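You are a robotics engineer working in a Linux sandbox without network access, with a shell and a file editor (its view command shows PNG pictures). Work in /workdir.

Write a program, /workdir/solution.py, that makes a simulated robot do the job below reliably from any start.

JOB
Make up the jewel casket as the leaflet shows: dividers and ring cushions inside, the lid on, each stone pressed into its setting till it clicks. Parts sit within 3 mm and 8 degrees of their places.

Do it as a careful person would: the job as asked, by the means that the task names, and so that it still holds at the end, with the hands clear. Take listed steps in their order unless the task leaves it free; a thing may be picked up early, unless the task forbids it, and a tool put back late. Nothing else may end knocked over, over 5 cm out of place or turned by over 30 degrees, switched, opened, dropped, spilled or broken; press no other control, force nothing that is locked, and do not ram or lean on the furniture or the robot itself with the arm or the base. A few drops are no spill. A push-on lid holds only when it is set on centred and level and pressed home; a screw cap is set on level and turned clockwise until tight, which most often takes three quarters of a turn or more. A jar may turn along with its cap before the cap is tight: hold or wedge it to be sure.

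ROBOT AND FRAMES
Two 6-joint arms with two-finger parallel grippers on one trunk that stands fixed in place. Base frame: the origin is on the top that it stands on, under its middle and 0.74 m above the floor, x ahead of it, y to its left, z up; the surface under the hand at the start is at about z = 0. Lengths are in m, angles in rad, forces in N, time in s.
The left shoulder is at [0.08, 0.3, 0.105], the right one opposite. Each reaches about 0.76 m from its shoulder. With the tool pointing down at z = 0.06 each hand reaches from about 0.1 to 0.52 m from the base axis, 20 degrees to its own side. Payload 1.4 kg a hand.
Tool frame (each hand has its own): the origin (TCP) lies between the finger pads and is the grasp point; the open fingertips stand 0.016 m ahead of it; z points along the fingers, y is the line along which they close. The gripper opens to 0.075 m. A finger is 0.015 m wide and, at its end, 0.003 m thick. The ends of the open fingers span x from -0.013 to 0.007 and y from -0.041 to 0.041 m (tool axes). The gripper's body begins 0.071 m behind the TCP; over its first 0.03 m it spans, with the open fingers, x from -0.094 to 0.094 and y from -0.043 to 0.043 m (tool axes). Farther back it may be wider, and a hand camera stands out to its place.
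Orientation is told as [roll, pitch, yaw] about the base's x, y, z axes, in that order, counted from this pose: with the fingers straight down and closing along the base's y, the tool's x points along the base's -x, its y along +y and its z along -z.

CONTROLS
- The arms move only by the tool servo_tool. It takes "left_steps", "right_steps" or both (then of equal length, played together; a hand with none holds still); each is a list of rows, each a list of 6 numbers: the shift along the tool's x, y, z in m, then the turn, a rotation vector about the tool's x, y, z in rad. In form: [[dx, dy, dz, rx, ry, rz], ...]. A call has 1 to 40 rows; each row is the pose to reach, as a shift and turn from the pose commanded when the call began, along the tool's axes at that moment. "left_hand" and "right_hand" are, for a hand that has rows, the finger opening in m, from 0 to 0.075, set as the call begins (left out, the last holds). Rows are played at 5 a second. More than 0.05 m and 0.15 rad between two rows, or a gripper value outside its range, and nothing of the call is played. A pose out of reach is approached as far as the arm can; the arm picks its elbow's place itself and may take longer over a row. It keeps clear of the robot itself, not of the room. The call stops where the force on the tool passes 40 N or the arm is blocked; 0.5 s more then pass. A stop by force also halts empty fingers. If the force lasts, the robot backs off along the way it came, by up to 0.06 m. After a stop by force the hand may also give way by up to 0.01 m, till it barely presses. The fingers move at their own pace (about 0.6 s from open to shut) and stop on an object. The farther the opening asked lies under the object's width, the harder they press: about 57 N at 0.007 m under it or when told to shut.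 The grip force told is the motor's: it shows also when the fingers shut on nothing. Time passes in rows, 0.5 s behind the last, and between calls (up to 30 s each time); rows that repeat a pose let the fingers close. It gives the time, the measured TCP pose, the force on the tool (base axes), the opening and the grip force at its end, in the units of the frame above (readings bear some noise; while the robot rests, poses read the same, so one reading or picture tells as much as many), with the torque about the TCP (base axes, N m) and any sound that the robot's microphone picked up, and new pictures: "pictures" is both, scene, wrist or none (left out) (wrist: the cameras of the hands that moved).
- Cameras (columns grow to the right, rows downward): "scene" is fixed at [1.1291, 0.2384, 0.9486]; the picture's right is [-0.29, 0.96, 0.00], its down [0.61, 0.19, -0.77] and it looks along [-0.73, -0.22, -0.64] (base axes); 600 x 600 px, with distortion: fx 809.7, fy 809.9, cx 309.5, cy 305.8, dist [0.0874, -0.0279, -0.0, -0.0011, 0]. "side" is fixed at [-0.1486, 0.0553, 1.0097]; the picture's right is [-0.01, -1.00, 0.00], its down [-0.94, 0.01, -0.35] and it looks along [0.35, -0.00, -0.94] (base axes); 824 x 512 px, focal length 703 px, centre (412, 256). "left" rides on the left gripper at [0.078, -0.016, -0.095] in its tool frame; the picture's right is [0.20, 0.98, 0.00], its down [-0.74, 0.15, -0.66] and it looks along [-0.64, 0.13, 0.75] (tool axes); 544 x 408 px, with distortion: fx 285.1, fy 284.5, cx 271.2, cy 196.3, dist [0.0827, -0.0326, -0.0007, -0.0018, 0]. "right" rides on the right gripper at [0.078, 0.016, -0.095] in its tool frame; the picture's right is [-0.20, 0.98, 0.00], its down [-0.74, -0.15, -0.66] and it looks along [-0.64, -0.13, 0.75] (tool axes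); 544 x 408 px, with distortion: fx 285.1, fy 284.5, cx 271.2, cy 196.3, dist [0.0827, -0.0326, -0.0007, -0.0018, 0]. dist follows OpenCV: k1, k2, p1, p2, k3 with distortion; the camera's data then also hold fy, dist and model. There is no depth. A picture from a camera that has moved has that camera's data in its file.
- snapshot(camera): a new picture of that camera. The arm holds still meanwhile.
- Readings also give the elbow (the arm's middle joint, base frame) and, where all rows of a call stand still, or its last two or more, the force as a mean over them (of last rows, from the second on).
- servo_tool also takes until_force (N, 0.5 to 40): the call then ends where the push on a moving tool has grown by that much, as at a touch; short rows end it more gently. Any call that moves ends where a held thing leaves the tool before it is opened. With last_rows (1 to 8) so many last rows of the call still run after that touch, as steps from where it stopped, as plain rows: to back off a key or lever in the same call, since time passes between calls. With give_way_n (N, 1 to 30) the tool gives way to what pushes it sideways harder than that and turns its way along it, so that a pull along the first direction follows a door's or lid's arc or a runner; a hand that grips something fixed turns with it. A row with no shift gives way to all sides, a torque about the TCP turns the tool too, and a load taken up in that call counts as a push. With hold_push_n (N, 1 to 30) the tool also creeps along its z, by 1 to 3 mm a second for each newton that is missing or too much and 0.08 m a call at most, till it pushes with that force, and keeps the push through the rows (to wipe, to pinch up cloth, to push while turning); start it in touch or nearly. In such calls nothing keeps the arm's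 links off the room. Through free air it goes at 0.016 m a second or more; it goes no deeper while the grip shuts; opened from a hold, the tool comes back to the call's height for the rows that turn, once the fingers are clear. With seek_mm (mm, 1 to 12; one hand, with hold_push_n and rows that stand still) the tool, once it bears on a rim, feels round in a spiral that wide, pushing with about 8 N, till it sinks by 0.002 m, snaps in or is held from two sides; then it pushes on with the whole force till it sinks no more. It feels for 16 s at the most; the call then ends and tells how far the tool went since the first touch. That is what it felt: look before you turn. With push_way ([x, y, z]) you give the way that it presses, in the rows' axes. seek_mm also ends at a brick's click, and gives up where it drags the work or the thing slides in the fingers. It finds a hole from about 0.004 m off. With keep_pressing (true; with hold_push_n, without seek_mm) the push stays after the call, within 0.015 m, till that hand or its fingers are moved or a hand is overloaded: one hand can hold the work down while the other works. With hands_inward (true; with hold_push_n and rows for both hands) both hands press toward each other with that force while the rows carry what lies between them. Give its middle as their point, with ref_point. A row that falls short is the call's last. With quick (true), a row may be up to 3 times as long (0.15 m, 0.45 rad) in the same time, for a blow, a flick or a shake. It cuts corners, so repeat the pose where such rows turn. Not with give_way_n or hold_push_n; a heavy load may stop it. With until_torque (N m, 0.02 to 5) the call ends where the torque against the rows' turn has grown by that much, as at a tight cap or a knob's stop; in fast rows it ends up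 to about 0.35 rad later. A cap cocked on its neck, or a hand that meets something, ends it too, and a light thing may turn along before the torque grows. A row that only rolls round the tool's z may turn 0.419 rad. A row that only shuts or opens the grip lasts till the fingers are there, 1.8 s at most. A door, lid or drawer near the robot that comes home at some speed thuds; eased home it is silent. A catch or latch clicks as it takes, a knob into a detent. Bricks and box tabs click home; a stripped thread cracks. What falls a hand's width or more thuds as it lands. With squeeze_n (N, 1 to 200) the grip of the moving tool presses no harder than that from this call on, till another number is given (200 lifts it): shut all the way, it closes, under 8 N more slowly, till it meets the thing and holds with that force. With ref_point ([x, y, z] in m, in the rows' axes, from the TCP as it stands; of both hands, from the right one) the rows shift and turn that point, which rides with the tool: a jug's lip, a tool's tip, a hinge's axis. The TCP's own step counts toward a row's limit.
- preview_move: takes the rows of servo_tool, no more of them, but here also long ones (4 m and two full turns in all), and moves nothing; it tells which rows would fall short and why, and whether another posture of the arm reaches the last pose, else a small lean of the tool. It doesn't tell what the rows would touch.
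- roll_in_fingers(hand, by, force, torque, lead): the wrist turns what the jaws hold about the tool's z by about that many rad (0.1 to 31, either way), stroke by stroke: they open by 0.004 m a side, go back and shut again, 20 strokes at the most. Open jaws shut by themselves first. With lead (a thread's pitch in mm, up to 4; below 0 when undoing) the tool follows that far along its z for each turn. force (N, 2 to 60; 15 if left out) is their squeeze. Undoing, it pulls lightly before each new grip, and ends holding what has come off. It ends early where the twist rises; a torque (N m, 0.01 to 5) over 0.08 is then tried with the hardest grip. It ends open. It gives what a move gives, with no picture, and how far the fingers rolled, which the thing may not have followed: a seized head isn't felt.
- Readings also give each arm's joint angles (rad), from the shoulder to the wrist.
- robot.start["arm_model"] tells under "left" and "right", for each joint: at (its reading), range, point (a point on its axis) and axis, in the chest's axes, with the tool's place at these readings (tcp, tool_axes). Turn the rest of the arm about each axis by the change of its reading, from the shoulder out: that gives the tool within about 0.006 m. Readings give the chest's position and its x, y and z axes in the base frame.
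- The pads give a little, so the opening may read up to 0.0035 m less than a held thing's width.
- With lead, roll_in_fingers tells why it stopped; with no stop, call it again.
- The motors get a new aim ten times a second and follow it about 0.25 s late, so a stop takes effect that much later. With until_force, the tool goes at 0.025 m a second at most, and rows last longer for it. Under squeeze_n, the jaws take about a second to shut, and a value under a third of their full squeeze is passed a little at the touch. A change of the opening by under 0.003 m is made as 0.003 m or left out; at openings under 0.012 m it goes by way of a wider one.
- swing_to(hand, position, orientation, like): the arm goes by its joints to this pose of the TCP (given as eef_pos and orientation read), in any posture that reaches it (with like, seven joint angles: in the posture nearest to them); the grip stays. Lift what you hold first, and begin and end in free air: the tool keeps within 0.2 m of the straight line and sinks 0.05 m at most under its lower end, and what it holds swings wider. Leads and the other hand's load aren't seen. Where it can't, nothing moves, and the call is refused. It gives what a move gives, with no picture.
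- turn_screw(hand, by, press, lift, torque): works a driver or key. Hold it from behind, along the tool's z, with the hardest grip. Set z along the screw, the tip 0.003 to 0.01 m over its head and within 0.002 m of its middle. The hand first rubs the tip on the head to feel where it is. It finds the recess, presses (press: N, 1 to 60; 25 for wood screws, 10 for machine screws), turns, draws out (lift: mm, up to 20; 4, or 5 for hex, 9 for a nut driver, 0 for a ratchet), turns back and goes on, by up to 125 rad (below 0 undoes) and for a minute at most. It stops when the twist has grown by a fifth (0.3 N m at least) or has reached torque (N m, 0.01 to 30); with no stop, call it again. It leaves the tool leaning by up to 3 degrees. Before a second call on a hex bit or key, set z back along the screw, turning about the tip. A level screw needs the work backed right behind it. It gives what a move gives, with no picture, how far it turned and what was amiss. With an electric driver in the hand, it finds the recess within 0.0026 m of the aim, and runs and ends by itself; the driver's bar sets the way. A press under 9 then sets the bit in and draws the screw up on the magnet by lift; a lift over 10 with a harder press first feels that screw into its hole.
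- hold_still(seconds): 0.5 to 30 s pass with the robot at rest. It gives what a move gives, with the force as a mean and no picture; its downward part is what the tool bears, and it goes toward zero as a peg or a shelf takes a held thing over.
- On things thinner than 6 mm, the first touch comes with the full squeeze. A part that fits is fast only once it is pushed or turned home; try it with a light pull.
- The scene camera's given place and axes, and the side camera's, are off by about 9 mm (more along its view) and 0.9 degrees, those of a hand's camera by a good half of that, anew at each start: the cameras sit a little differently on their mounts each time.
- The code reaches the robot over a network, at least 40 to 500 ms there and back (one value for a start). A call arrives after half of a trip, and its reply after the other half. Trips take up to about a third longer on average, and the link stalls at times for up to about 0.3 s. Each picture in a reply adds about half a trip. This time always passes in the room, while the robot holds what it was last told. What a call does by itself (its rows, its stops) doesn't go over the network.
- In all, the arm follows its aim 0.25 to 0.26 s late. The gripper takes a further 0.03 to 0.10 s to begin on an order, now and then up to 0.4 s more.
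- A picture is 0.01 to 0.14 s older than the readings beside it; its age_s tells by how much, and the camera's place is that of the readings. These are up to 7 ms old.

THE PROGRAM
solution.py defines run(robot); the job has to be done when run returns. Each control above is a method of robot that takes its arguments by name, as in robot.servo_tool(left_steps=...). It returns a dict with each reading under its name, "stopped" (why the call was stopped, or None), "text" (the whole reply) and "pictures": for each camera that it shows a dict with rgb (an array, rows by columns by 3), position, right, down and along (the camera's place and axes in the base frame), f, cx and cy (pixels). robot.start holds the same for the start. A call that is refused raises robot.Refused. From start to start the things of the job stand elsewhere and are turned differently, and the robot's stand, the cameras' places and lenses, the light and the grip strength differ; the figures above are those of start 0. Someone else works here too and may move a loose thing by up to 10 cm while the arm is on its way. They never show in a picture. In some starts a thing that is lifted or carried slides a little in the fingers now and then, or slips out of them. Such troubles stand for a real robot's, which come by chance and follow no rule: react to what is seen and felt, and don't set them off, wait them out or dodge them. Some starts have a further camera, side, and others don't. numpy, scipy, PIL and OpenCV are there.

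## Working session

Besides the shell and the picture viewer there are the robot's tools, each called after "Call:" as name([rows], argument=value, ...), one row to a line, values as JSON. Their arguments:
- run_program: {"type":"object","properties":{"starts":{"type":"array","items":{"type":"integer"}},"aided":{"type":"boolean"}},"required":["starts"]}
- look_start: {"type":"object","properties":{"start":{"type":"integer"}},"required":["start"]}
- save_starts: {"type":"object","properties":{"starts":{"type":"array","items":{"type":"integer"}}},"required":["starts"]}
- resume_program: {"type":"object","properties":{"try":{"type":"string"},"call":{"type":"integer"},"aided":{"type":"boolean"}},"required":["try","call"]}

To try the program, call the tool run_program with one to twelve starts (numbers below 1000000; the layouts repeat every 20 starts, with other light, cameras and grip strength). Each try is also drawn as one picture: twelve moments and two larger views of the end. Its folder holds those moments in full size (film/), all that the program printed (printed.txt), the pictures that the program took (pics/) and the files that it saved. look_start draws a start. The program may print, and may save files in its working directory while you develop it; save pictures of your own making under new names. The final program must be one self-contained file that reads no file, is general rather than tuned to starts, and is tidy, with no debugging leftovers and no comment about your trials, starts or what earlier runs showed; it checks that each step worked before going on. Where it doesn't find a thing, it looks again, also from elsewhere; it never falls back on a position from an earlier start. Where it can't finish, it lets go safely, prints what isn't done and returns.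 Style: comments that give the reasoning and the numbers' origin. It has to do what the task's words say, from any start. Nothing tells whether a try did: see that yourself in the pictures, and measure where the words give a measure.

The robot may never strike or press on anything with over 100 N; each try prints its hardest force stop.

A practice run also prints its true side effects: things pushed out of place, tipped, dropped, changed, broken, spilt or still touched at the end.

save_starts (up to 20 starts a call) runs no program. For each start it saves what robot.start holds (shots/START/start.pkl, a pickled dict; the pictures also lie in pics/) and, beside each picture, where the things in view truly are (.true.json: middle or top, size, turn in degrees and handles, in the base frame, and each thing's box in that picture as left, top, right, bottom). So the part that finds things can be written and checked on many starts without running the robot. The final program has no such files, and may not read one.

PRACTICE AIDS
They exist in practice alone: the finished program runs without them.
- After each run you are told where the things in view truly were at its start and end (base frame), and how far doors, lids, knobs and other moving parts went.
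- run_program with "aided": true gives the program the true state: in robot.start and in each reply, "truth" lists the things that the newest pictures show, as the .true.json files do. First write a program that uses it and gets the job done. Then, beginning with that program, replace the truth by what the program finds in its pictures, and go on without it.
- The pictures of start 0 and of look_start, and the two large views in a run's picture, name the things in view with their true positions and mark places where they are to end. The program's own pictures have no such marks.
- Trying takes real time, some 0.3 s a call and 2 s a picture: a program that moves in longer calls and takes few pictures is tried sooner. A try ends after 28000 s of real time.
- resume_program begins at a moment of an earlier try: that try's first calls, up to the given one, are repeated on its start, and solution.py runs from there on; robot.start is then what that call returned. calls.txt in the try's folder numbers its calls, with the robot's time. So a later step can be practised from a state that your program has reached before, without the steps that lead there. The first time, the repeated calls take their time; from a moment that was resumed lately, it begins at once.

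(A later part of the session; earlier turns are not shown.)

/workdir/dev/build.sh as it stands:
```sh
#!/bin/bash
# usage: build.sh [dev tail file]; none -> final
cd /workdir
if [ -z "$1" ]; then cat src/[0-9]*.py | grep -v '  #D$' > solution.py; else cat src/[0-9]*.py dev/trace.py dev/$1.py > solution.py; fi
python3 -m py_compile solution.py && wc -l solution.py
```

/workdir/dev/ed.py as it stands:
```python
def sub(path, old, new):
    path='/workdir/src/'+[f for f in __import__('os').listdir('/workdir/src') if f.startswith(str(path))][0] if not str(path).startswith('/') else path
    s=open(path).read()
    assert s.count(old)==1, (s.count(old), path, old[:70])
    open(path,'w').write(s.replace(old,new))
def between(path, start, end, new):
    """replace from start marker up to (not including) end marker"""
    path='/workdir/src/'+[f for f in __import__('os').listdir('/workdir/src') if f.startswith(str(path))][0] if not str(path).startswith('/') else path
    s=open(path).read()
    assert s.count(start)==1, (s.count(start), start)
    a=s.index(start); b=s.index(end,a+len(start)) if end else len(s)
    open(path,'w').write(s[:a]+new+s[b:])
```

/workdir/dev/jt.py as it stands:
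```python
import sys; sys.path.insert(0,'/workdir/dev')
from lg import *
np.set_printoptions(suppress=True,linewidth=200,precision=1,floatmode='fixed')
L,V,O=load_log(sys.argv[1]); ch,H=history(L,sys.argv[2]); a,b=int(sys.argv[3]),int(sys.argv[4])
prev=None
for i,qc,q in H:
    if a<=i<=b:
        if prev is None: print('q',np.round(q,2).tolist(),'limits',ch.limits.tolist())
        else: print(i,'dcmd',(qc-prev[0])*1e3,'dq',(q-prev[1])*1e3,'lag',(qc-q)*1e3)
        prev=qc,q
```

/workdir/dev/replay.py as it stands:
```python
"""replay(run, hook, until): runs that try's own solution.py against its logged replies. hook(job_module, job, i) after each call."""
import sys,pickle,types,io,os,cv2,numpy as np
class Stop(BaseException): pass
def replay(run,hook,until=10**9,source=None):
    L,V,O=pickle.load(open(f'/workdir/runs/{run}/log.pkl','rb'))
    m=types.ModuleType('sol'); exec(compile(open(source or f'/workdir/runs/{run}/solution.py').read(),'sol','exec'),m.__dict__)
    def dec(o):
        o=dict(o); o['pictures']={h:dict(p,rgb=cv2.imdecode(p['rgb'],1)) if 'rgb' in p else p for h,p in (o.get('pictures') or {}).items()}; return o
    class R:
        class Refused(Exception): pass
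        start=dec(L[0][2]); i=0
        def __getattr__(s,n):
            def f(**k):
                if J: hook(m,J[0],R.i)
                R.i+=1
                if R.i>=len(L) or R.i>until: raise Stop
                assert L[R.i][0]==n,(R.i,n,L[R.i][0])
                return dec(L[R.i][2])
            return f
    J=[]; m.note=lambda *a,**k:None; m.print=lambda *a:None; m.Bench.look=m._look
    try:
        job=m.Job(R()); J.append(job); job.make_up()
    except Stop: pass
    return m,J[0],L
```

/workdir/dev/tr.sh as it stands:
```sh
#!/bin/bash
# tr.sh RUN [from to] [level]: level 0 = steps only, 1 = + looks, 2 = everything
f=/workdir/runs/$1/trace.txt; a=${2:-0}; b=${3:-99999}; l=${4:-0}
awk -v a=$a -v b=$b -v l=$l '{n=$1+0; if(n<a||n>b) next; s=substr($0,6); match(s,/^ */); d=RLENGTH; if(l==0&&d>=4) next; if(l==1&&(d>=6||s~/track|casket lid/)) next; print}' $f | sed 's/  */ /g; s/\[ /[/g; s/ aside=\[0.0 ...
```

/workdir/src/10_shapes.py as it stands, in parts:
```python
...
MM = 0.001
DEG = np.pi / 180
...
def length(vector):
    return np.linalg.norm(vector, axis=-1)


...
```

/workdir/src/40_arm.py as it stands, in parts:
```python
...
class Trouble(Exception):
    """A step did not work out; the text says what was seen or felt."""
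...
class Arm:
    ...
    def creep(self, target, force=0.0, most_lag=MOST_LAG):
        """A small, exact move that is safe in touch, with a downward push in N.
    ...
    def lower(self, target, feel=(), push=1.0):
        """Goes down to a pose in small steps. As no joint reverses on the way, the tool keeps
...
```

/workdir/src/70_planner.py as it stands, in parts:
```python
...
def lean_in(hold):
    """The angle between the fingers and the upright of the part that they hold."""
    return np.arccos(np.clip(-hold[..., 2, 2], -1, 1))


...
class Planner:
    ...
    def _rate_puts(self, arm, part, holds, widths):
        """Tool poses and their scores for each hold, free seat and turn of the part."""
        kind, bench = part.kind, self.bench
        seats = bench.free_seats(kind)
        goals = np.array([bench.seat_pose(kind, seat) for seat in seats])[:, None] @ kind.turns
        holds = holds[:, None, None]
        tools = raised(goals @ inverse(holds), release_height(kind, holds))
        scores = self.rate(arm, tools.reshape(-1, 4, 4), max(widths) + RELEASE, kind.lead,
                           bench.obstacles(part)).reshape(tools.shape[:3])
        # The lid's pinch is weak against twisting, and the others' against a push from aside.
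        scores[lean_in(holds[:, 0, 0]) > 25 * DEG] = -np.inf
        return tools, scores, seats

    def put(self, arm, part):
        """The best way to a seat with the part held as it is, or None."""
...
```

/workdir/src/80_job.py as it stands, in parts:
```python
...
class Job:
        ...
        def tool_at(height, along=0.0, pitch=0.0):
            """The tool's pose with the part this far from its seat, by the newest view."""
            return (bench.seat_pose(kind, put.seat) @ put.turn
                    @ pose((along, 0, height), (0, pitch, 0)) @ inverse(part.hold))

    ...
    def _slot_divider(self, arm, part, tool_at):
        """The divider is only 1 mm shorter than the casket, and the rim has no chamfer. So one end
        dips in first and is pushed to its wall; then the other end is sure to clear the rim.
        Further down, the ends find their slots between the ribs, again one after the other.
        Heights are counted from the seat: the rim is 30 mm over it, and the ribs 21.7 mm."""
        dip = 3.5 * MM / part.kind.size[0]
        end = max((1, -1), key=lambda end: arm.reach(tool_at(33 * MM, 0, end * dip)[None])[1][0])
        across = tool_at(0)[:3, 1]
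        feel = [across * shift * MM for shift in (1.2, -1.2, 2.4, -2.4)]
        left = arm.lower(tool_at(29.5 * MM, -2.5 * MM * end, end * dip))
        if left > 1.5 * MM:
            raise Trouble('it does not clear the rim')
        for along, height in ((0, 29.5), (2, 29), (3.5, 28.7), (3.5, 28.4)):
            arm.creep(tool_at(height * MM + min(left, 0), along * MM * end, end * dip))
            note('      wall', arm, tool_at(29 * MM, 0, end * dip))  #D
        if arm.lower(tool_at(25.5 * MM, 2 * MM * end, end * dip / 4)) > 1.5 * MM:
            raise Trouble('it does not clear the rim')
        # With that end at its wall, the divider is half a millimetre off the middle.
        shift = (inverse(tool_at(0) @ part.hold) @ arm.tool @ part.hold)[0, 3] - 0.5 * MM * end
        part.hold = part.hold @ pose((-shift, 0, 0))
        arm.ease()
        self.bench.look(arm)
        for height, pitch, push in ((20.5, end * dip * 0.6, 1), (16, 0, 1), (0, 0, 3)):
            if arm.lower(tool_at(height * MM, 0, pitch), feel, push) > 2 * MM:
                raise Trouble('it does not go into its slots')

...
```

```bash
cd /workdir; cat dev/slid.py; python3 dev/slid.py 019 020 021 022
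```

```text
import sys,glob,re,numpy as np,collections
np.set_printoptions(suppress=True,linewidth=200,precision=1,floatmode='fixed')
D=collections.defaultdict(list)
for pat in sys.argv[1:]:
  for f in sorted(glob.glob(f'/workdir/runs/{pat}*/trace.txt')):
    for l in open(f):
        if l[5:].startswith('take'): kind=l.split('kind=')[1].split(' at')[0]
        if l[5:].startswith('  hold'):
            g=lambda k:np.array([float(x) for x in re.search(k+r'\[(.*?)\]',l).group(1).split()])
            if 'slid=None' in l: D[kind+' None'].append(f.split('/')[3][1:]+':'+l.split()[0]); continue
            e=g('est')-g('true') if 'true[' in l else np.full(3,np.nan)
            D[kind].append((f.split('/')[3][1:3]+'/'+f.split('/')[3][9:]+':'+l.split()[0],g('slid='),e))
for k,v in D.items():
    if 'None' in k: print(k,len(v),v[:6]); continue
    S=np.array([x[1] for x in v]); print(k,len(v),'med',np.median(S,0),'p90',np.percentile(np.abs(S),90,axis=0))
    out=[x for x in v if np.abs(x[1][:3]).max()>2.5 or np.linalg.norm(x[2][:2])>2.5]
    for x in out[:int(__import__('os').environ.get('N',5))]: print('     ',x[0],x[1],'est-true',x[2])
long divider 41 med [-0.2  0.0 -0.5  0.0  0.1  0.0] p90 [0.5 0.3 1.1 0.2 0.5 0.0]
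short divider 92 med [ 0.1  0.0 -0.8  0.1  0.3  0.0] p90 [0.9 0.2 1.7 0.2 0.8 0.0]
cushion 89 med [-0.5  0.0  1.3 -0.5 -0.6 -1.0] p90 [ 3.7  0.4  2.7  5.8 10.5  7.4]
      19/6:533 [-3.6 -0.3  2.4 -3.9  0.5 -0.9] est-true [-2.1 -0.4 -0.2]
      19/6:542 [-2.8 -0.1  1.3  3.8 15.2 -5.1] est-true [-1.0 -0.1 -0.4]
      20/10:358 [-2.7 -0.0  2.7 -2.1 -2.4 -3.7] est-true [-0.5 -1.0 -0.2]
      20/10:364 [  2.7  -0.6   0.3   1.0 -10.6   5.9] est-true [-1.1  0.3 -0.3]
      20/10:367 [ 6.0  0.3 -6.1  4.8 -1.2  2.6] est-true [-0.3 -0.2 -0.1]
lid 39 med [ 0.0  0.0  0.0  0.0 -0.1  0.0] p90 [0.3 0.2 0.4 0.3 0.4 0.3]
turquoise 176 med [ 0.3  0.0  0.0  0.1 -0.6  0.0] p90 [1.0 0.2 0.7 0.6 3.7 0.1]
carnelian 89 med [-0.6 -0.1  0.3  0.2  2.8  0.1] p90 [1.4 0.3 1.3 0.7 7.3 0.6]
      19/6:987 [ 1.7 -0.1  1.8  1.7 -1.0 -0.6] est-true [-2.2 -2.5 -0.7]
      22/59:1019 [ 5.1  0.4  2.0 -0.8 10.6 -0.5] est-true [ 0.3 -0.7  0.1]
lapis 92 med [-0.3 -0.1  0.3  0.2  1.6  0.0] p90 [0.7 0.2 0.9 0.5 3.4 0.3]
      20/9:795 [-0.5  0.2 -0.3 -0.5  2.9  0.3] est-true [ 0.1  3.3 -2.4]
amethyst 43 med [ 0.3  0.0  0.0  0.1 -0.3  0.0] p90 [1.2 0.2 0.7 0.6 2.1 0.0]
```

```bash
cd /workdir && bash dev/tr.sh 022_start55 745 812 1 | grep -v "gap want\|track\|mount\|in hand\|casket lid" | cut -c1-170; echo; bash dev/tr.sh 022_start57 352 400 1 | grep -v "gap want\|track\|mount\|in hand\|casket lid" | cut -c1-170; grep -h "slipped" runs/0{1,2}*/printed.txt | sort | uniq -c | wc -l; grep -l "slipped" runs/0{1,2}*/printed.txt
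```

```text
 747 done est[-30.3 0.7 56.3] y90 t0 true[-30 0 56] y-91 t0 miss=0.5
 747 ** carnelian: fitted
 747 take kind=carnelian at=[41.7 -342.2 7.0]
 747 pick r d[-130.7 -60.3 110.4] r[0.2 0.2 -34.0] at[-89 -403 161] est[41.7 -342.2 7.0] y0 t0 true[43 -342 7] y-28 t90 score=3.47 lean=0 gap=30.0
 753 locate kind=carnelian planes=[36] cost=35 margin=14 tilt=0
 753 pick r d[3.2 2.5 -0.6] r[-30.0 -22.9 -91.4] at[44 -343 49] est[41.3 -345.0 6.9] y-6 t0 true[43 -342 7] y-28 t90 score=3.42 lean=0 gap=30.0
 758 locate kind=carnelian planes=[36, 36] cost=38 margin=86 tilt=88
 758 pick r d[-4.0 -7.2 2.7] r[0.5 -18.7 -68.9] at[42 -346 52] est[42.7 -340.7 7.1] y160 t88 true[43 -342 7] y-28 t90 score=-0.72 lean=72 gap=38.0
 763 locate kind=carnelian planes=[36, 36, 36] cost=45 margin=126 tilt=88
 763 pick r d[0.7 0.5 1.3] r[0.2 -0.3 0.9] at[47 -338 51] est[42.8 -340.9 7.1] y160 t88 true[43 -342 7] y-28 t90 score=-0.6 lean=72 gap=38.0
 772 closed r d[0.1 -0.0 -0.4] r[0.0 0.2 -0.0] at[46 -339 19] gap=20.5 width=22.0
 774 hold est[43.1 -340.9 7.0] y160 t88 true[43 -342 7] y-28 t90 slid=[-1.0 -0.1 0.1 -0.2 -0.9 0.4] gap=20.5
 775 set down r d[34.7 -98.7 4.3] r[-24.4 56.9 60.9] at[46 -339 35] tilt=30 on_mat=True
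 778 !! stopped=stopped in row 3 (right hand): the held thing left the tool; the commanded pose is now the measured one heard=None
 778 ** carnelian: it slipped out of the fingers
 783 take kind=carnelian at=[16.6 -239.2 19.0]
 783 pick r d[-4.5 0.2 50.4] r[32.7 -32.9 -85.6] at[12 -239 113] est[16.6 -239.2 19.0] y90 t0 true[43 -342 7] y-28 t90 score=3.42 lean=0 gap=30.0
 787 lost kind=carnelian at=[16.6 -239.2 19.0]
 787 ** carnelian: it is no longer where it was
 793 new kind=carnelian at=[-37.6 -240.9 19.0]
 793 take kind=carnelian at=[-37.6 -240.9 19.0]
 793 pick r d[57.1 41.1 100.8] r[0.1 -0.2 -53.2] at[19 -200 163] est[-37.6 -240.9 19.0] y0 t0 true[-37 -241 19] y-81 t0 score=3.43 lean=0 gap=30.0
 797 locate kind=carnelian planes=[36] cost=7 margin=41 tilt=0
 797 pick r d[-1.2 -0.6 -2.3] r[34.1 -1.5 -15.6] at[-38 -241 60] est[-37.1 -240.2 19.2] y96 t0 true[-37 -241 19] y-81 t0 score=3.46 lean=0 gap=30.0
 802 locate kind=carnelian planes=[36, 33] cost=14 margin=69 tilt=0
 802 pick r d[-0.1 0.8 2.4] r[0.0 0.1 -1.3] at[-37 -240 65] est[-37.3 -241.1 19.1] y97 t0 true[-37 -241 19] y-81 t0 score=3.54 lean=0 gap=30.0
 810 closed r d[-0.7 -0.2 -0.9] r[-0.2 0.4 -0.0] at[-38 -241 31] gap=12.5 width=14.0
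 812 hold est[-38.2 -241.4 19.1] y97 t0 true[-38 -242 19] y-81 t0 slid=[0.3 -0.2 -0.2 0.4 -0.8 0.3] gap=12.5

 356 locate kind=cushion planes=[36] cost=40 margin=21 tilt=24
 356 pick l d[5.5 -3.4 -12.6] r[1.2 -24.4 4.7] at[-87 322 52] est[-92.0 319.2 19.8] y-130 t24 true[-91 319 19] y46 t24 score=3.9 lean=0 gap=55.0
 361 locate kind=cushion planes=[36, 36] cost=68 margin=21 tilt=24
 361 pick l d[-0.5 1.5 2.7] r[1.0 0.7 0.9] at[-92 326 66] est[-91.1 318.2 18.6] y-131 t24 true[-91 319 19] y46 t24 score=3.95 lean=0 gap=55.0
 370 closed l d[0.2 -0.2 -0.2] r[-0.2 0.3 0.3] at[-91 325 33] gap=33.7 width=39.0
 372 hold est[-90.7 318.3 18.8] y-131 t25 true[-91 319 19] y46 t25 slid=[-1.8 -0.1 2.3 0.9 4.3 5.8] gap=33.7
 373 put l d[-71.1 323.7 -4.3] r[-23.0 -10.6 -39.9] at[-92 324 51] seat=0
 374 !! stopped=stopped in row 4 (left hand): the held thing left the tool; the commanded pose is now the measured one heard=None
 374 ** cushion: it slipped out of the fingers
 378 take kind=cushion at=[-91.0 313.2 21.8]
 378 pick l d[-0.5 10.5 48.1] r[-24.8 -1.9 0.1] at[-92 324 116] est[-91.0 313.2 21.8] y-131 t0 true[-91 319 19] y46 t25 score=3.9 lean=0 gap=55.0
 382 locate kind=cushion planes=[35] cost=23 margin=23 tilt=28
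 382 pick l d[3.8 -11.7 -1.0] r[58.1 -6.4 32.6] at[-90 313 62] est[-93.5 317.4 19.0] y140 t28 true[-93 316 20] y48 t28 score=3.83 lean=0 gap=55.0
 387 locate kind=cushion planes=[35, 36] cost=30 margin=21 tilt=27
 387 pick l d[-0.7 3.0 -0.2] r[-0.2 -43.3 -81.4] at[-93 325 64] est[-92.5 315.4 19.9] y52 t27 true[-93 316 20] y48 t28 score=3.77 lean=0 gap=55.0
 392 locate kind=cushion planes=[35, 36, 33] cost=50 margin=21 tilt=29
 392 pick l d[-1.0 1.1 0.6] r[1.7 0.3 0.8] at[-94 324 65] est[-92.9 315.3 20.4] y52 t29 true[-93 316 20] y48 t28 score=3.92 lean=0 gap=55.0
4
runs/013_start1/printed.txt
runs/013_start2/printed.txt
runs/022_start55/printed.txt
runs/022_start57/printed.txt
```

```bash
cd /workdir && python3 - <<'E'
import sys; sys.path.insert(0,'dev')
from ed import *
sub(80,'''        if arm.lower(tool_at(25.5 * MM, 2 * MM * end, end * dip / 4)) > 1.5 * MM:
            raise Trouble('it does not clear the rim')
''','''        arm.lower(tool_at(27.5 * MM, 2 * MM * end, end * dip))  # lest that end rise over the rim
        if arm.lower(tool_at(25.5 * MM, 2 * MM * end, end * dip / 4)) > 1.5 * MM:
            raise Trouble('it does not clear the rim')
''')
sub(80,'''        for height, pitch, push in ((20.5, end * dip * 0.6, 1), (16, 0, 1), (0, 0, 3)):
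''','''        for _ in range(2):  # the wall may have dragged it off the line of its slots
            arm.creep(tool_at(25 * MM, 0, end * dip / 4))
        for height, pitch, push in ((20.5, end * dip * 0.6, 1), (16, 0, 1), (0, 0, 3)):
''')
sub(70,'''        scores[lean_in(holds[:, 0, 0]) > 25 * DEG] = -np.inf
''','''        scores[lean_in(holds[:, 0, 0]) > 25 * DEG] = -np.inf
        # Stretched out, the arm moves in jerks of some millimetres.
        scores -= 4 * np.maximum(length((tools[..., :3, 3] - arm.foot)[..., :2]) - 0.38, 0)
''')
E
bash dev/build.sh full; grep -h "slipped" runs/013*/printed.txt
```

```text
2522 solution.py
443 lid: it slipped out of the fingers
486 lid: it slipped out of the fingers
```

Call:
run_program(starts=[40,41,42,43,44,125,46,47,48], aided=true)

```text
start 40: the program ran to its end; ended at 1213 s after 1008 calls; force stops 0; side effects: none; picture: runs/023_start40/film.png
truly, at the start (base frame, m): long divider middle [0.18, 0.202, 0.023], turned -90.0 degrees; short divider middle [0.275, 0.137, 0.023], turned 0.0 degrees; short divider middle [0.275, 0.192, 0.023], turned 0.0 degrees; ring cushion middle [0.319, 0.34, 0.01], turned 5.0 degrees; ring cushion middle [0.373, 0.263, 0.022], turned 162.0 degrees; casket lid middle [0.317, -0.148, 0.027], turned 165.0 degrees; round turquoise stone middle [0.171, -0.193, 0.019], turned -165.0 degrees; round turquoise stone middle [0.12, 0.004, 0.007], turned -2.0 degrees; round turquoise stone middle [0.334, 0.015, 0.019], turned -134.0 degrees; round turquoise stone middle [0.39, -0.327, 0.007], turned 124.0 degrees; oval carnelian stone middle [0.116, -0.094, 0.007], turned 39.0 degrees; oval carnelian stone middle [0.164, -0.317, 0.007], turned 158.0 degrees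; square lapis stone middle [0.252, -0.278, 0.019], turned -131.0 degrees; square lapis stone middle [0.357, -0.276, 0.019], turned -128.0 degrees; round amethyst stone middle [0.431, -0.275, 0.008], turned -115.0 degrees; casket leaflet middle [0.511, 0.033, 0.133], turned -90.0 degrees
truly, at the end (base frame, m): long divider middle [0.265, 0.002, 0.027], turned -90.0 degrees; short divider middle [0.264, 0.025, 0.027], turned 0.0 degrees; short divider middle [0.264, -0.02, 0.027], turned 0.0 degrees; ring cushion middle [0.244, 0.003, 0.026], turned -91.0 degrees; ring cushion middle [0.285, 0.003, 0.026], turned -88.0 degrees; casket lid middle [0.265, 0.002, 0.055], turned 90.0 degrees; round turquoise stone middle [0.294, -0.048, 0.056], turned 16.0 degrees; round turquoise stone middle [0.236, 0.052, 0.056], turned 26.0 degrees; round turquoise stone middle [0.294, 0.052, 0.056], turned -104.0 degrees; round turquoise stone middle [0.236, -0.048, 0.056], turned 134.0 degrees; oval carnelian stone middle [0.235, 0.002, 0.056], turned 92.0 degrees; oval carnelian stone middle [0.295, 0.002, 0.056], turned -92.0 degrees; square lapis stone middle [0.265, -0.034, 0.056], turned -90.0 degrees; square lapis stone middle [0.265, 0.038, 0.056], turned 180.0 degrees; round amethyst stone middle [0.265, 0.002, 0.074], turned -122.0 degrees; casket body middle [0.265, 0.002, 0.029], turned -90.0 degrees
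calls 1009 pics 122 cpu 68

start 41: the program ran to its end; ended at 1158 s after 907 calls; force stops 0; side effects: none; picture: runs/023_start41/film.png
truly, at the start (base frame, m): long divider middle [0.23, 0.102, 0.023], turned -90.0 degrees; short divider middle [0.325, 0.037, 0.023], turned 0.0 degrees; short divider middle [0.325, 0.092, 0.023], turned 0.0 degrees; ring cushion middle [0.248, 0.209, 0.022], turned 103.0 degrees; ring cushion middle [0.299, 0.134, 0.022], turned -121.0 degrees; casket lid middle [0.377, -0.273, 0.027], turned -90.0 degrees; round turquoise stone middle [0.247, -0.084, 0.019], turned -97.0 degrees; round turquoise stone middle [0.24, -0.032, 0.019], turned 163.0 degrees; round turquoise stone middle [0.246, -0.38, 0.019], turned -165.0 degrees; round turquoise stone middle [0.295, -0.283, 0.019], turned 122.0 degrees; oval carnelian stone middle [0.163, -0.336, 0.007], turned -80.0 degrees; oval carnelian stone middle [0.209, -0.396, 0.019], turned -52.0 degrees; square lapis stone middle [0.298, -0.193, 0.019], turned -177.0 degrees; square lapis stone middle [0.404, -0.365, 0.019], turned 179.0 degrees; round amethyst stone middle [0.299, -0.237, 0.019], turned 136.0 degrees; casket leaflet middle [0.572, -0.146, 0.133], turned -93.0 degrees
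truly, at the end (base frame, m): long divider middle [0.314, -0.098, 0.027], turned -90.0 degrees; short divider middle [0.314, -0.12, 0.027], turned 0.0 degrees; short divider middle [0.314, -0.076, 0.027], turned 0.0 degrees; ring cushion middle [0.336, -0.096, 0.026], turned 91.0 degrees; ring cushion middle [0.294, -0.097, 0.026], turned -91.0 degrees; casket lid middle [0.315, -0.098, 0.055], turned -90.0 degrees; round turquoise stone middle [0.285, -0.048, 0.056], turned -83.0 degrees; round turquoise stone middle [0.344, -0.148, 0.056], turned -61.0 degrees; round turquoise stone middle [0.343, -0.048, 0.056], turned -76.0 degrees; round turquoise stone middle [0.286, -0.148, 0.056], turned -148.0 degrees; oval carnelian stone middle [0.345, -0.098, 0.056], turned 90.0 degrees; oval carnelian stone middle [0.285, -0.098, 0.056], turned 89.0 degrees; square lapis stone middle [0.315, -0.134, 0.056], turned 0.0 degrees; square lapis stone middle [0.314, -0.062, 0.056], turned -90.0 degrees; round amethyst stone middle [0.315, -0.098, 0.074], turned 159.0 degrees; casket body middle [0.315, -0.098, 0.029], turned -90.0 degrees
calls 908 pics 109 cpu 61

start 42: the program ran to its end; ended at 1513 s after 1074 calls; force stops 0; side effects: none; picture: runs/023_start42/film.png
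truly, at the start (base frame, m): long divider middle [0.23, 0.202, 0.023], turned -90.0 degrees; short divider middle [0.325, 0.137, 0.023], turned 0.0 degrees; short divider middle [0.325, 0.192, 0.023], turned 0.0 degrees; ring cushion middle [0.45, 0.314, 0.018], turned 87.0 degrees; ring cushion middle [0.266, 0.325, 0.018], turned 162.0 degrees; casket lid middle [0.377, -0.173, 0.027], turned -90.0 degrees; round turquoise stone middle [0.193, -0.241, 0.019], turned -16.0 degrees; round turquoise stone middle [0.146, -0.176, 0.007], turned -80.0 degrees; round turquoise stone middle [0.342, 0.094, 0.019], turned 124.0 degrees; round turquoise stone middle [0.388, -0.069, 0.019], turned -176.0 degrees; oval carnelian stone middle [0.22, -0.049, 0.019], turned 149.0 degrees; oval carnelian stone middle [0.25, -0.335, 0.007], turned 60.0 degrees; square lapis stone middle [0.308, -0.147, 0.019], turned 89.0 degrees; square lapis stone middle [0.405, -0.283, 0.019], turned -161.0 degrees; round amethyst stone middle [0.49, -0.281, 0.007], turned 177.0 degrees; casket body middle [0.315, 0.002, 0.029], turned -90.0 degrees
truly, at the end (base frame, m): long divider middle [0.314, 0.002, 0.027], turned -90.0 degrees; short divider middle [0.314, 0.024, 0.027], turned 0.0 degrees; short divider middle [0.314, -0.02, 0.027], turned 0.0 degrees; ring cushion middle [0.334, 0.002, 0.026], turned 90.0 degrees; ring cushion middle [0.294, 0.003, 0.026], turned 90.0 degrees; casket lid middle [0.314, 0.002, 0.055], turned -90.0 degrees; round turquoise stone middle [0.285, 0.052, 0.056], turned 1.0 degrees; round turquoise stone middle [0.343, -0.048, 0.056], turned -59.0 degrees; round turquoise stone middle [0.343, 0.052, 0.056], turned 171.0 degrees; round turquoise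 stone middle [0.285, -0.048, 0.056], turned -127.0 degrees; oval carnelian stone middle [0.284, 0.002, 0.056], turned -94.0 degrees; oval carnelian stone middle [0.344, 0.002, 0.056], turned 89.0 degrees; square lapis stone middle [0.314, -0.034, 0.056], turned 0.0 degrees; square lapis stone middle [0.314, 0.038, 0.056], turned 180.0 degrees; round amethyst stone middle [0.314, 0.002, 0.074], turned 112.0 degrees; nail brush middle [0.462, 0.7, 0.177], turned -90.0 degrees
682 turquoise: it slipped out of the fingers
683 turquoise: the right arm was stopped in row 1 (right hand): the held thing left the tool; the commanded pose is now the measured one
692 turquoise: it is no longer where it was
700 turquoise: it is no longer where it was
calls 1075 pics 129 cpu 78

start 43: the program ran to its end; ended at 1080 s after 909 calls; force stops 0; side effects: none; picture: runs/023_start43/film.png
truly, at the start (base frame, m): long divider middle [0.23, 0.152, 0.023], turned -90.0 degrees; short divider middle [0.325, 0.087, 0.023], turned 0.0 degrees; short divider middle [0.325, 0.142, 0.023], turned 0.0 degrees; ring cushion middle [0.439, 0.223, 0.022], turned -42.0 degrees; ring cushion middle [0.271, 0.278, 0.016], turned -174.0 degrees; casket lid middle [0.377, -0.223, 0.027], turned -90.0 degrees; round turquoise stone middle [0.206, -0.039, 0.019], turned 0.0 degrees; round turquoise stone middle [0.227, 0.02, 0.019], turned -95.0 degrees; round turquoise stone middle [0.389, 0.008, 0.019], turned 5.0 degrees; round turquoise stone middle [0.234, -0.357, 0.019], turned -155.0 degrees; oval carnelian stone middle [0.157, -0.253, 0.007], turned 166.0 degrees; oval carnelian stone middle [0.314, -0.336, 0.019], turned 61.0 degrees; square lapis stone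 middle [0.346, -0.322, 0.019], turned 99.0 degrees; square lapis stone middle [0.388, -0.074, 0.019], turned 119.0 degrees; round amethyst stone middle [0.413, -0.334, 0.019], turned -156.0 degrees; casket body middle [0.315, -0.048, 0.029], turned -90.0 degrees
truly, at the end (base frame, m): long divider middle [0.315, -0.048, 0.027], turned -90.0 degrees; short divider middle [0.314, -0.071, 0.027], turned 0.0 degrees; short divider middle [0.314, -0.026, 0.027], turned 180.0 degrees; ring cushion middle [0.295, -0.049, 0.026], turned -90.0 degrees; ring cushion middle [0.335, -0.047, 0.026], turned -90.0 degrees; casket lid middle [0.314, -0.049, 0.055], turned -90.0 degrees; round turquoise stone middle [0.285, -0.099, 0.056], turned 90.0 degrees; round turquoise stone middle [0.343, -0.099, 0.056], turned 70.0 degrees; round turquoise stone middle [0.285, 0.001, 0.056], turned 36.0 degrees; round turquoise stone middle [0.343, 0.001, 0.056], turned -110.0 degrees; oval carnelian stone middle [0.284, -0.049, 0.056], turned -91.0 degrees; oval carnelian stone middle [0.344, -0.049, 0.056], turned -92.0 degrees; square lapis stone middle [0.314, -0.013, 0.056], turned 179.0 degrees; square lapis stone middle [0.314, -0.085, 0.056], turned 180.0 degrees; round amethyst stone middle [0.314, -0.049, 0.074], turned -129.0 degrees; casket body middle [0.314, -0.048, 0.029], turned -90.0 degrees
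443 lid: it is no longer where it was
calls 910 pics 109 cpu 64

start 44: the program ran to its end; ended at 1314 s after 1120 calls; force stops 0; side effects: none; picture: runs/023_start44/film.png
truly, at the start (base frame, m): long divider middle [0.23, 0.202, 0.023], turned -90.0 degrees; short divider middle [0.325, 0.137, 0.023], turned 0.0 degrees; short divider middle [0.325, 0.192, 0.023], turned 0.0 degrees; ring cushion middle [0.395, 0.253, 0.022], turned 27.0 degrees; ring cushion middle [0.176, 0.27, 0.018], turned -106.0 degrees; casket lid middle [0.377, -0.173, 0.027], turned -90.0 degrees; round turquoise stone middle [0.146, -0.203, 0.007], turned -80.0 degrees; round turquoise stone middle [0.234, -0.025, 0.019], turned 53.0 degrees; round turquoise stone middle [0.266, -0.132, 0.019], turned -113.0 degrees; round turquoise stone middle [0.259, -0.324, 0.007], turned 69.0 degrees; oval carnelian stone middle [0.2, 0.053, 0.019], turned 51.0 degrees; oval carnelian stone middle [0.396, -0.327, 0.007], turned -69.0 degrees; square lapis stone middle [0.301, -0.324, 0.007], turned 124.0 degrees; square lapis stone middle [0.348, -0.337, 0.007], turned 5.0 degrees; round amethyst stone middle [0.445, -0.315, 0.007], turned -147.0 degrees; casket body middle [0.315, 0.002, 0.029], turned -90.0 degrees
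truly, at the end (base frame, m): long divider middle [0.315, 0.002, 0.027], turned -90.0 degrees; short divider middle [0.315, 0.024, 0.027], turned 0.0 degrees; short divider middle [0.314, -0.02, 0.027], turned 0.0 degrees; ring cushion middle [0.294, 0.003, 0.026], turned 90.0 degrees; ring cushion middle [0.335, 0.002, 0.026], turned 90.0 degrees; casket lid middle [0.315, 0.002, 0.055], turned -90.0 degrees; round turquoise stone middle [0.286, -0.048, 0.056], turned -18.0 degrees; round turquoise stone middle [0.344, -0.048, 0.056], turned -158.0 degrees; round turquoise stone middle [0.344, 0.052, 0.056], turned 51.0 degrees; round turquoise stone middle [0.286, 0.052, 0.056], turned -101.0 degrees; oval carnelian stone middle [0.285, 0.002, 0.056], turned 90.0 degrees; oval carnelian stone middle [0.345, 0.002, 0.056], turned -92.0 degrees; square lapis stone middle [0.315, -0.034, 0.056], turned 180.0 degrees; square lapis stone middle [0.315, 0.038, 0.056], turned 180.0 degrees; round amethyst stone middle [0.315, 0.002, 0.074], turned -89.0 degrees; casket body middle [0.315, 0.002, 0.029], turned -90.0 degrees
879 lapis: the fingers came down on something
956 lapis: it slipped out of the fingers
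965 lapis: it is no longer where it was
calls 1121 pics 138 cpu 88

start 125: the program ran to its end; ended at 1590 s after 925 calls; force stops 0; side effects: none; picture: runs/023_start125/film.png
truly, at the start (base frame, m): long divider middle [0.18, 0.102, 0.023], turned -90.0 degrees; short divider middle [0.275, 0.037, 0.023], turned 0.0 degrees; short divider middle [0.275, 0.092, 0.023], turned 0.0 degrees; ring cushion middle [0.384, 0.226, 0.018], turned -50.0 degrees; ring cushion middle [0.222, 0.201, 0.022], turned -115.0 degrees; casket lid middle [0.384, -0.433, 0.023], turned 16.0 degrees; round turquoise stone middle [0.144, 0.02, 0.019], turned -163.0 degrees; round turquoise stone middle [0.126, -0.355, 0.007], turned 74.0 degrees; round turquoise stone middle [0.258, -0.323, 0.019], turned 68.0 degrees; round turquoise stone middle [0.187, -0.422, 0.007], turned -169.0 degrees; oval carnelian stone middle [0.126, -0.133, 0.007], turned 105.0 degrees; oval carnelian stone middle [0.245, -0.39, 0.019], turned -122.0 degrees; square lapis stone middle [0.338, -0.073, 0.019], turned -174.0 degrees; square lapis stone middle [0.213, -0.378, 0.019], turned -83.0 degrees; round amethyst stone middle [0.156, -0.424, 0.007], turned -47.0 degrees; casket leaflet middle [0.523, -0.064, 0.133], turned -90.0 degrees
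truly, at the end (base frame, m): long divider middle [0.265, -0.097, 0.027], turned -90.0 degrees; short divider middle [0.264, -0.119, 0.027], turned 0.0 degrees; short divider middle [0.265, -0.075, 0.027], turned 0.0 degrees; ring cushion middle [0.285, -0.098, 0.026], turned -90.0 degrees; ring cushion middle [0.245, -0.097, 0.026], turned 90.0 degrees; casket lid middle [0.385, -0.433, 0.023], turned 16.0 degrees; round turquoise stone middle [0.144, 0.02, 0.019], turned -163.0 degrees; round turquoise stone middle [0.126, -0.355, 0.007], turned 74.0 degrees; round turquoise stone middle [0.258, -0.323, 0.019], turned 68.0 degrees; round turquoise stone middle [0.187, -0.422, 0.007], turned -169.0 degrees; oval carnelian stone middle [0.126, -0.133, 0.007], turned 105.0 degrees; oval carnelian stone middle [0.245, -0.39, 0.019], turned -122.0 degrees; square lapis stone middle [0.338, -0.073, 0.019], turned -174.0 degrees; square lapis stone middle [0.213, -0.378, 0.019], turned -83.0 degrees; round amethyst stone middle [0.156, -0.424, 0.007], turned -47.0 degrees; nail brush middle [0.412, 0.6, 0.177], turned -90.0 degrees
268 cushion: it is no longer where it was
338 cushion: its top is 7 mm off
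401 cushion: no sure grip was found
549 cushion: no sure grip was found
595 cushion: the fingers closed on something wider
671 cushion: no sure grip was found
736 cushion: the fingers closed on nothing
808 cushion: no sure grip was found
874 cushion: the fingers closed on nothing
921 cushion: the fingers closed on nothing
921 Stopped, because the cushion could not be fitted. Not fitted: 1 x cushion, 1 x lid, 4 x turquoise, 2 x carnelian, 2 x lapis, 1 x amethyst.
calls 926 pics 144 cpu 103

start 46: the program ran to its end; ended at 1505 s after 1051 calls; force stops 0; side effects: none; picture: runs/023_start46/film.png
truly, at the start (base frame, m): long divider middle [0.23, 0.202, 0.023], turned -90.0 degrees; short divider middle [0.325, 0.137, 0.023], turned 0.0 degrees; short divider middle [0.325, 0.192, 0.023], turned 0.0 degrees; ring cushion middle [0.287, 0.299, 0.022], turned 76.0 degrees; ring cushion middle [0.377, 0.3, 0.022], turned -102.0 degrees; casket lid middle [0.377, -0.173, 0.027], turned -90.0 degrees; round turquoise stone middle [0.149, 0.218, 0.007], turned 20.0 degrees; round turquoise stone middle [0.163, -0.253, 0.007], turned -24.0 degrees; round turquoise stone middle [0.39, 0.046, 0.019], turned 7.0 degrees; round turquoise stone middle [0.393, -0.323, 0.007], turned 61.0 degrees; oval carnelian stone middle [0.178, -0.091, 0.007], turned -61.0 degrees; oval carnelian stone middle [0.343, -0.331, 0.007], turned 52.0 degrees; square lapis stone middle [0.28, -0.123, 0.019], turned -90.0 degrees; square lapis stone middle [0.412, -0.272, 0.019], turned -129.0 degrees; round amethyst stone middle [0.326, -0.294, 0.019], turned -108.0 degrees; casket leaflet middle [0.555, 0.042, 0.133], turned -91.0 degrees
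truly, at the end (base frame, m): long divider middle [0.315, 0.002, 0.027], turned -90.0 degrees; short divider middle [0.314, 0.024, 0.027], turned 0.0 degrees; short divider middle [0.314, -0.02, 0.027], turned 0.0 degrees; ring cushion middle [0.294, 0.002, 0.026], turned 90.0 degrees; ring cushion middle [0.334, 0.003, 0.026], turned -90.0 degrees; casket lid middle [0.315, 0.002, 0.055], turned -90.0 degrees; round turquoise stone middle [0.286, 0.052, 0.056], turned 49.0 degrees; round turquoise stone middle [0.285, -0.048, 0.056], turned 110.0 degrees; round turquoise stone middle [0.344, 0.052, 0.056], turned 68.0 degrees; round turquoise stone middle [0.343, -0.048, 0.056], turned -56.0 degrees; oval carnelian stone middle [0.285, 0.002, 0.056], turned -88.0 degrees; oval carnelian stone middle [0.345, 0.002, 0.056], turned 88.0 degrees; square lapis stone middle [0.315, -0.034, 0.056], turned 0.0 degrees; square lapis stone middle [0.315, 0.038, 0.056], turned -1.0 degrees; round amethyst stone middle [0.315, 0.002, 0.074], turned -121.0 degrees; casket body middle [0.315, 0.002, 0.029], turned -90.0 degrees
693 carnelian: the fingers came down on something
730 carnelian: the fingers came down on something
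calls 1052 pics 125 cpu 77

start 47: the program ran to its end; ended at 1579 s after 1138 calls; force stops 0; side effects: none; picture: runs/023_start47/film.png
truly, at the start (base frame, m): long divider middle [0.23, 0.002, 0.023], turned -90.0 degrees; short divider middle [0.325, -0.063, 0.023], turned 0.0 degrees; short divider middle [0.325, -0.008, 0.023], turned 0.0 degrees; ring cushion middle [0.176, 0.091, 0.018], turned 71.0 degrees; ring cushion middle [0.415, 0.139, 0.014], turned 151.0 degrees; casket lid middle [0.331, -0.373, 0.027], turned -135.0 degrees; round turquoise stone middle [0.197, -0.424, 0.019], turned -22.0 degrees; round turquoise stone middle [0.218, -0.202, 0.019], turned -174.0 degrees; round turquoise stone middle [0.373, -0.48, 0.019], turned -130.0 degrees; round turquoise stone middle [0.365, -0.544, 0.007], turned -2.0 degrees; oval carnelian stone middle [0.165, -0.197, 0.007], turned -100.0 degrees; oval carnelian stone middle [0.437, -0.533, 0.007], turned 90.0 degrees; square lapis stone middle [0.369, -0.032, 0.019], turned 96.0 degrees; square lapis stone middle [0.265, -0.526, 0.007], turned 50.0 degrees; round amethyst stone middle [0.336, -0.48, 0.019], turned -113.0 degrees; nail brush middle [0.462, 0.5, 0.177], turned -90.0 degrees
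truly, at the end (base frame, m): long divider middle [0.315, -0.198, 0.027], turned 90.0 degrees; short divider middle [0.315, -0.22, 0.027], turned 0.0 degrees; short divider middle [0.316, -0.176, 0.027], turned 0.0 degrees; ring cushion middle [0.335, -0.198, 0.026], turned 90.0 degrees; ring cushion middle [0.294, -0.197, 0.026], turned -91.0 degrees; casket lid middle [0.315, -0.199, 0.055], turned -90.0 degrees; round turquoise stone middle [0.286, -0.249, 0.056], turned 38.0 degrees; round turquoise stone middle [0.344, -0.249, 0.056], turned -142.0 degrees; round turquoise stone middle [0.344, -0.149, 0.056], turned -72.0 degrees; round turquoise stone middle [0.286, -0.149, 0.056], turned 161.0 degrees; oval carnelian stone middle [0.345, -0.199, 0.056], turned -92.0 degrees; oval carnelian stone middle [0.285, -0.199, 0.056], turned 90.0 degrees; square lapis stone middle [0.315, -0.235, 0.056], turned -90.0 degrees; square lapis stone middle [0.315, -0.163, 0.056], turned 90.0 degrees; round amethyst stone middle [0.315, -0.199, 0.074], turned -26.0 degrees; casket body middle [0.315, -0.198, 0.029], turned -90.0 degrees
399 cushion: the left arm cannot reach that far
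741 turquoise: it slipped out of the fingers
749 turquoise: it is no longer where it was
811 turquoise: the fingers came down on something
calls 1139 pics 142 cpu 80

start 48: the program ran to its end; ended at 1146 s after 989 calls; force stops 0; side effects: none; picture: runs/023_start48/film.png
truly, at the start (base frame, m): long divider middle [0.23, 0.202, 0.023], turned -90.0 degrees; short divider middle [0.325, 0.137, 0.023], turned 0.0 degrees; short divider middle [0.325, 0.192, 0.023], turned 0.0 degrees; ring cushion middle [0.283, 0.297, 0.022], turned 31.0 degrees; ring cushion middle [0.353, 0.3, 0.022], turned 93.0 degrees; casket lid middle [0.377, -0.173, 0.027], turned -90.0 degrees; round turquoise stone middle [0.213, -0.19, 0.019], turned 117.0 degrees; round turquoise stone middle [0.16, -0.093, 0.007], turned 94.0 degrees; round turquoise stone middle [0.301, -0.231, 0.019], turned -77.0 degrees; round turquoise stone middle [0.26, -0.317, 0.007], turned -73.0 degrees; oval carnelian stone middle [0.153, 0.018, 0.007], turned 72.0 degrees; oval carnelian stone middle [0.314, -0.28, 0.019], turned -54.0 degrees; square lapis stone middle [0.291, -0.093, 0.019], turned 88.0 degrees; square lapis stone middle [0.421, -0.27, 0.019], turned -89.0 degrees; round amethyst stone middle [0.407, -0.303, 0.019], turned 167.0 degrees; casket body middle [0.315, 0.002, 0.029], turned -90.0 degrees
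truly, at the end (base frame, m): long divider middle [0.314, 0.002, 0.027], turned -90.0 degrees; short divider middle [0.315, 0.024, 0.027], turned 0.0 degrees; short divider middle [0.315, -0.02, 0.027], turned 0.0 degrees; ring cushion middle [0.334, 0.002, 0.026], turned -89.0 degrees; ring cushion middle [0.294, 0.002, 0.026], turned 90.0 degrees; casket lid middle [0.315, 0.001, 0.055], turned -90.0 degrees; round turquoise stone middle [0.286, -0.048, 0.056], turned 132.0 degrees; round turquoise stone middle [0.344, 0.051, 0.056], turned 125.0 degrees; round turquoise stone middle [0.344, -0.049, 0.056], turned -96.0 degrees; round turquoise stone middle [0.286, 0.052, 0.056], turned -102.0 degrees; oval carnelian stone middle [0.285, 0.002, 0.056], turned 93.0 degrees; oval carnelian stone middle [0.345, 0.001, 0.056], turned -87.0 degrees; square lapis stone middle [0.315, 0.037, 0.056], turned -180.0 degrees; square lapis stone middle [0.315, -0.035, 0.056], turned 179.0 degrees; round amethyst stone middle [0.315, 0.001, 0.074], turned -149.0 degrees; nail brush middle [0.462, 0.7, 0.177], turned -90.0 degrees
343 cushion: no sure grip was found
610 turquoise: it is no longer where it was
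calls 990 pics 129 cpu 82
```

```bash
cd /workdir && bash dev/tr.sh 023_start125 255 420 1 | grep -v "gap want\|track\|mount\|in hand\|casket lid" | cut -c1-170; bash dev/tr.sh 023_start125 305 340 2 | grep "lower" | cut -c1-110
```

```text
 260 touch r d[0.8 0.5 -1.0] r[-0.0 -0.0 -0.0] at[12 22 52] across=0.87 excess=-1.0
 262 ** short divider: fitted
 262 take kind=cushion at=[-42.8 299.2 21.8]
 262 pick l d[3.8 194.9 94.5] r[0.1 0.2 -56.6] at[-39 494 162] est[-42.8 299.2 21.8] y0 t0 true[-43 299 22] y-115 t0 score=3.58 lean=0 gap=55.0
 268 lost kind=cushion at=[-42.8 299.2 21.8]
 268 ** cushion: it is no longer where it was
 276 new kind=cushion at=[31.2 243.3 21.8]
 276 take kind=cushion at=[31.2 243.3 21.8]
 276 pick l d[-92.0 57.3 91.8] r[-0.8 -0.1 55.0] at[-61 301 159] est[31.2 243.3 21.8] y0 t0 true[31 244 22] y-119 t0 score=3.6 lean=0 gap=55.0
 280 locate kind=cushion planes=[36] cost=8 margin=32 tilt=0
 280 pick l d[0.7 -1.6 -3.4] r[9.6 -36.2 86.5] at[32 242 65] est[30.8 243.2 22.3] y61 t0 true[31 244 22] y-119 t0 score=3.6 lean=0 gap=55.0
 285 locate kind=cushion planes=[36, 36] cost=17 margin=32 tilt=0
 285 pick l d[0.2 -0.7 2.0] r[0.1 -0.1 -0.1] at[31 243 70] est[30.9 243.7 21.9] y61 t0 true[31 244 22] y-119 t0 score=3.72 lean=0 gap=55.0
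 294 closed l d[0.1 0.5 -0.6] r[0.1 0.1 0.0] at[31 244 37] gap=33.6 width=39.0
 296 hold est[31.3 244.6 22.1] y61 t0 true[32 244 22] y-119 t0 slid=[-2.6 -0.2 3.0 -2.5 1.2 0.3] gap=33.6
 297 put l d[50.8 244.5 -0.6] r[0.4 -0.3 150.8] at[31 245 54] seat=0
 303 hold est[-20.3 1.5 83.5] y-90 t1 true[-22 2 82] y90 t1 slid=[-0.5 -0.0 0.6 4.2 2.7 7.6] gap=33.6
 306 hold est[-20.3 0.0 71.3] y-90 t0 true[-21 0 70] y90 t0 slid=[-1.0 -0.2 1.2 1.9 3.6 2.1] gap=33.6
 322 in l d[-0.3 -0.1 14.1] r[-0.1 -0.0 0.0] at[-20 0 56]
 336 touch l d[-0.9 0.6 7.0] r[0.4 0.5 -0.1] at[-22 0 58] across=1.0 excess=7.0
 338 ** cushion: its top is 7 mm off
 343 take kind=cushion at=[-23.6 -1.3 26.9]
 343 pick r d[-14.2 -301.6 91.3] r[0.4 -1.2 -34.9] at[-38 -303 164] est[-23.6 -1.3 26.9] y-90 t0 true[-21 -1 32] y93 t8 score=3.23 lean=0 gap=55.0
 350 locate kind=cushion planes=[32] cost=88 margin=19 tilt=21
 350 pick l d[-5.7 490.3 79.9] r[-6.7 -27.8 -146.9] at[-25 495 158] est[-21.9 -0.1 33.4] y93 t21 true[-21 -2 32] y92 t8 score=3.16 lean=0 gap=55.0
 358 locate kind=cushion planes=[32, 27] cost=164 margin=4 tilt=27
 358 pick l d[-1.7 -1.6 -5.4] r[5.5 -0.8 -3.1] at[-18 4 78] est[-19.3 -0.5 39.2] y95 t27 true[-21 -2 32] y92 t8 score=3.6 lean=0 gap=55.0
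 363 locate kind=cushion planes=[32, 27, 34] cost=305 margin=22 tilt=16
 363 locate kind=cushion planes=[34] cost=91 margin=14 tilt=15
 363 pick r d[-23.4 -294.7 78.5] r[-15.2 2.3 -32.0] at[-44 -301 159] est[-20.7 -2.6 35.7] y-92 t15 true[-21 -2 32] y92 t8 score=3.54 lean=0 gap=55.0
 370 locate kind=cushion planes=[34, 31] cost=270 margin=26 tilt=16
 370 locate kind=cushion planes=[31] cost=83 margin=13 tilt=38
 370 pick r d[10.5 -9.8 1.3] r[30.0 30.3 5.6] at[-19 -6 82] est[-22.1 -0.8 37.6] y-96 t38 true[-21 -2 32] y92 t8 score=-0.19 lean=10 gap=55.0
 375 locate kind=cushion planes=[31, 30] cost=247 margin=20 tilt=24
 375 locate kind=cushion planes=[30] cost=128 margin=33 tilt=22
 375 pick r d[-1.0 -1.3 1.5] r[-0.3 -0.0 -0.1] at[-30 2 82] est[-22.1 -0.8 37.6] y-96 t38 true[-21 -2 32] y92 t8 score=0.45 lean=10 gap=55.0
 381 locate kind=cushion planes=[28] cost=95 margin=11 tilt=95
 381 pick r d[-10.4 15.2 -10.1] r[20.5 -59.3 139.9] at[-22 0 78] est[-14.5 -6.7 46.2] y20 t95 true[-21 -2 32] y92 t8 score=-1.05 lean=78 gap=52.00000000000001
 387 locate kind=cushion planes=[28, 30] cost=237 margin=8 tilt=14
 387 locate kind=cushion planes=[30] cost=86 margin=11 tilt=24
 387 pick l d[-4.7 493.5 77.0] r[8.4 14.0 38.4] at[-31 496 162] est[-23.9 -0.9 40.4] y84 t24 true[-21 -2 32] y92 t8 score=0.58 lean=10 gap=55.0
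 394 locate kind=cushion planes=[30, 31] cost=187 margin=20 tilt=26
 394 pick r d[-23.5 -301.2 70.6] r[-7.7 -18.4 -36.4] at[-43 -302 159] est[-25.2 0.1 44.2] y92 t26 true[-21 -2 32] y92 t8 score=3.77 lean=6 gap=55.0
 401 locate kind=cushion planes=[30, 31, 32] cost=279 margin=20 tilt=23
 401 ** cushion: no sure grip was found
 420 take kind=cushion at=[127.0 328.1 9.8]
 420 pick l d[-156.5 167.8 104.7] r[-10.6 6.4 -55.2] at[-30 493 160] est[127.0 328.1 9.8] y0 t0 true[119 324 18] y-50 t20 score=3.37 lean=12 gap=55.0
 307 lower l d[-0.2 -0.0 29.4] r[0.2 -0.0 -0.2] F[0.8 -0.3 -0.5] sunk=1.3
 308 lower l d[0.2 -0.7 26.8] r[-0.3 -0.0 0.2] F[0.8 -1.7 -0.2] sunk=2.6
 309 lower l d[0.0 -0.9 25.2] r[-0.1 -0.1 -0.0] F[-0.1 2.3 -0.3] sunk=1.6
 310 lower l d[-0.4 0.3 21.5] r[0.0 0.0 0.0] F[0.5 -3.4 0.6] sunk=3.7
 311 lower l d[-0.7 1.7 17.7] r[0.3 0.1 -0.0] F[-0.4 1.4 -0.2] sunk=3.8
 312 lower l d[-0.3 0.7 18.2] r[0.1 0.1 -0.0] F[0.1 1.4 -0.2] sunk=-0.5
 313 lower l d[0.3 -0.7 14.8] r[-0.3 -0.1 0.1] F[-0.7 2.0 0.0] sunk=2.9
 314 lower l d[0.1 -1.2 13.8] r[-0.3 -0.1 0.0] F[0.0 0.0 -0.3] sunk=1.0
 315 lower l d[-0.2 -0.3 12.4] r[-0.1 0.1 -0.0] F[-0.3 2.2 0.0] sunk=1.4
 316 lower l d[0.2 -0.4 11.9] r[-0.1 -0.2 -0.1] F[0.4 -0.4 0.1] sunk=0.5
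 317 lower l d[-0.2 0.6 10.4] r[0.1 0.0 -0.1] F[-1.1 1.7 0.0] sunk=1.5
 318 lower l d[-0.8 0.6 8.4] r[0.2 -0.0 -0.0] F[0.5 -3.2 -0.7] sunk=2.1
 319 lower l d[-0.2 0.1 6.6] r[0.0 -0.0 0.0] F[-0.7 -0.3 0.4] sunk=1.7
 320 lower l d[0.5 -0.5 4.1] r[-0.1 -0.0 0.1] F[1.1 -2.6 1.0] sunk=2.5
 321 lower l d[-0.1 -0.4 1.4] r[-0.1 -0.0 0.0] F[0.3 -0.3 -0.1] sunk=2.7
 322 lower l d[-0.3 -0.1 0.5] r[-0.1 -0.0 0.0] F[0.2 -0.9 -0.6] sunk=0.9
 331 lower l d[-0.3 -1.3 16.9] r[0.3 0.1 0.0] F[-0.5 -1.0 -0.7] sunk=1.7
 332 lower l d[-0.4 0.5 13.4] r[0.6 0.2 -0.2] F[0.6 0.4 0.7] sunk=3.5
 333 lower l d[-0.3 0.7 12.9] r[-0.1 0.0 -0.1] F[0.6 -1.7 0.7] sunk=0.5
 334 lower l d[-0.2 0.7 12.7] r[-0.1 0.0 -0.1] F[0.0 -0.6 1.9] sunk=0.2
 335 lower l d[-0.2 1.0 12.3] r[-0.1 0.2 0.0] F[0.9 -1.4 4.5] sunk=0.5
 336 lower l d[-0.9 0.6 12.0] r[0.4 0.5 -0.1] F[-0.9 2.6 2.3] sunk=0.2
```

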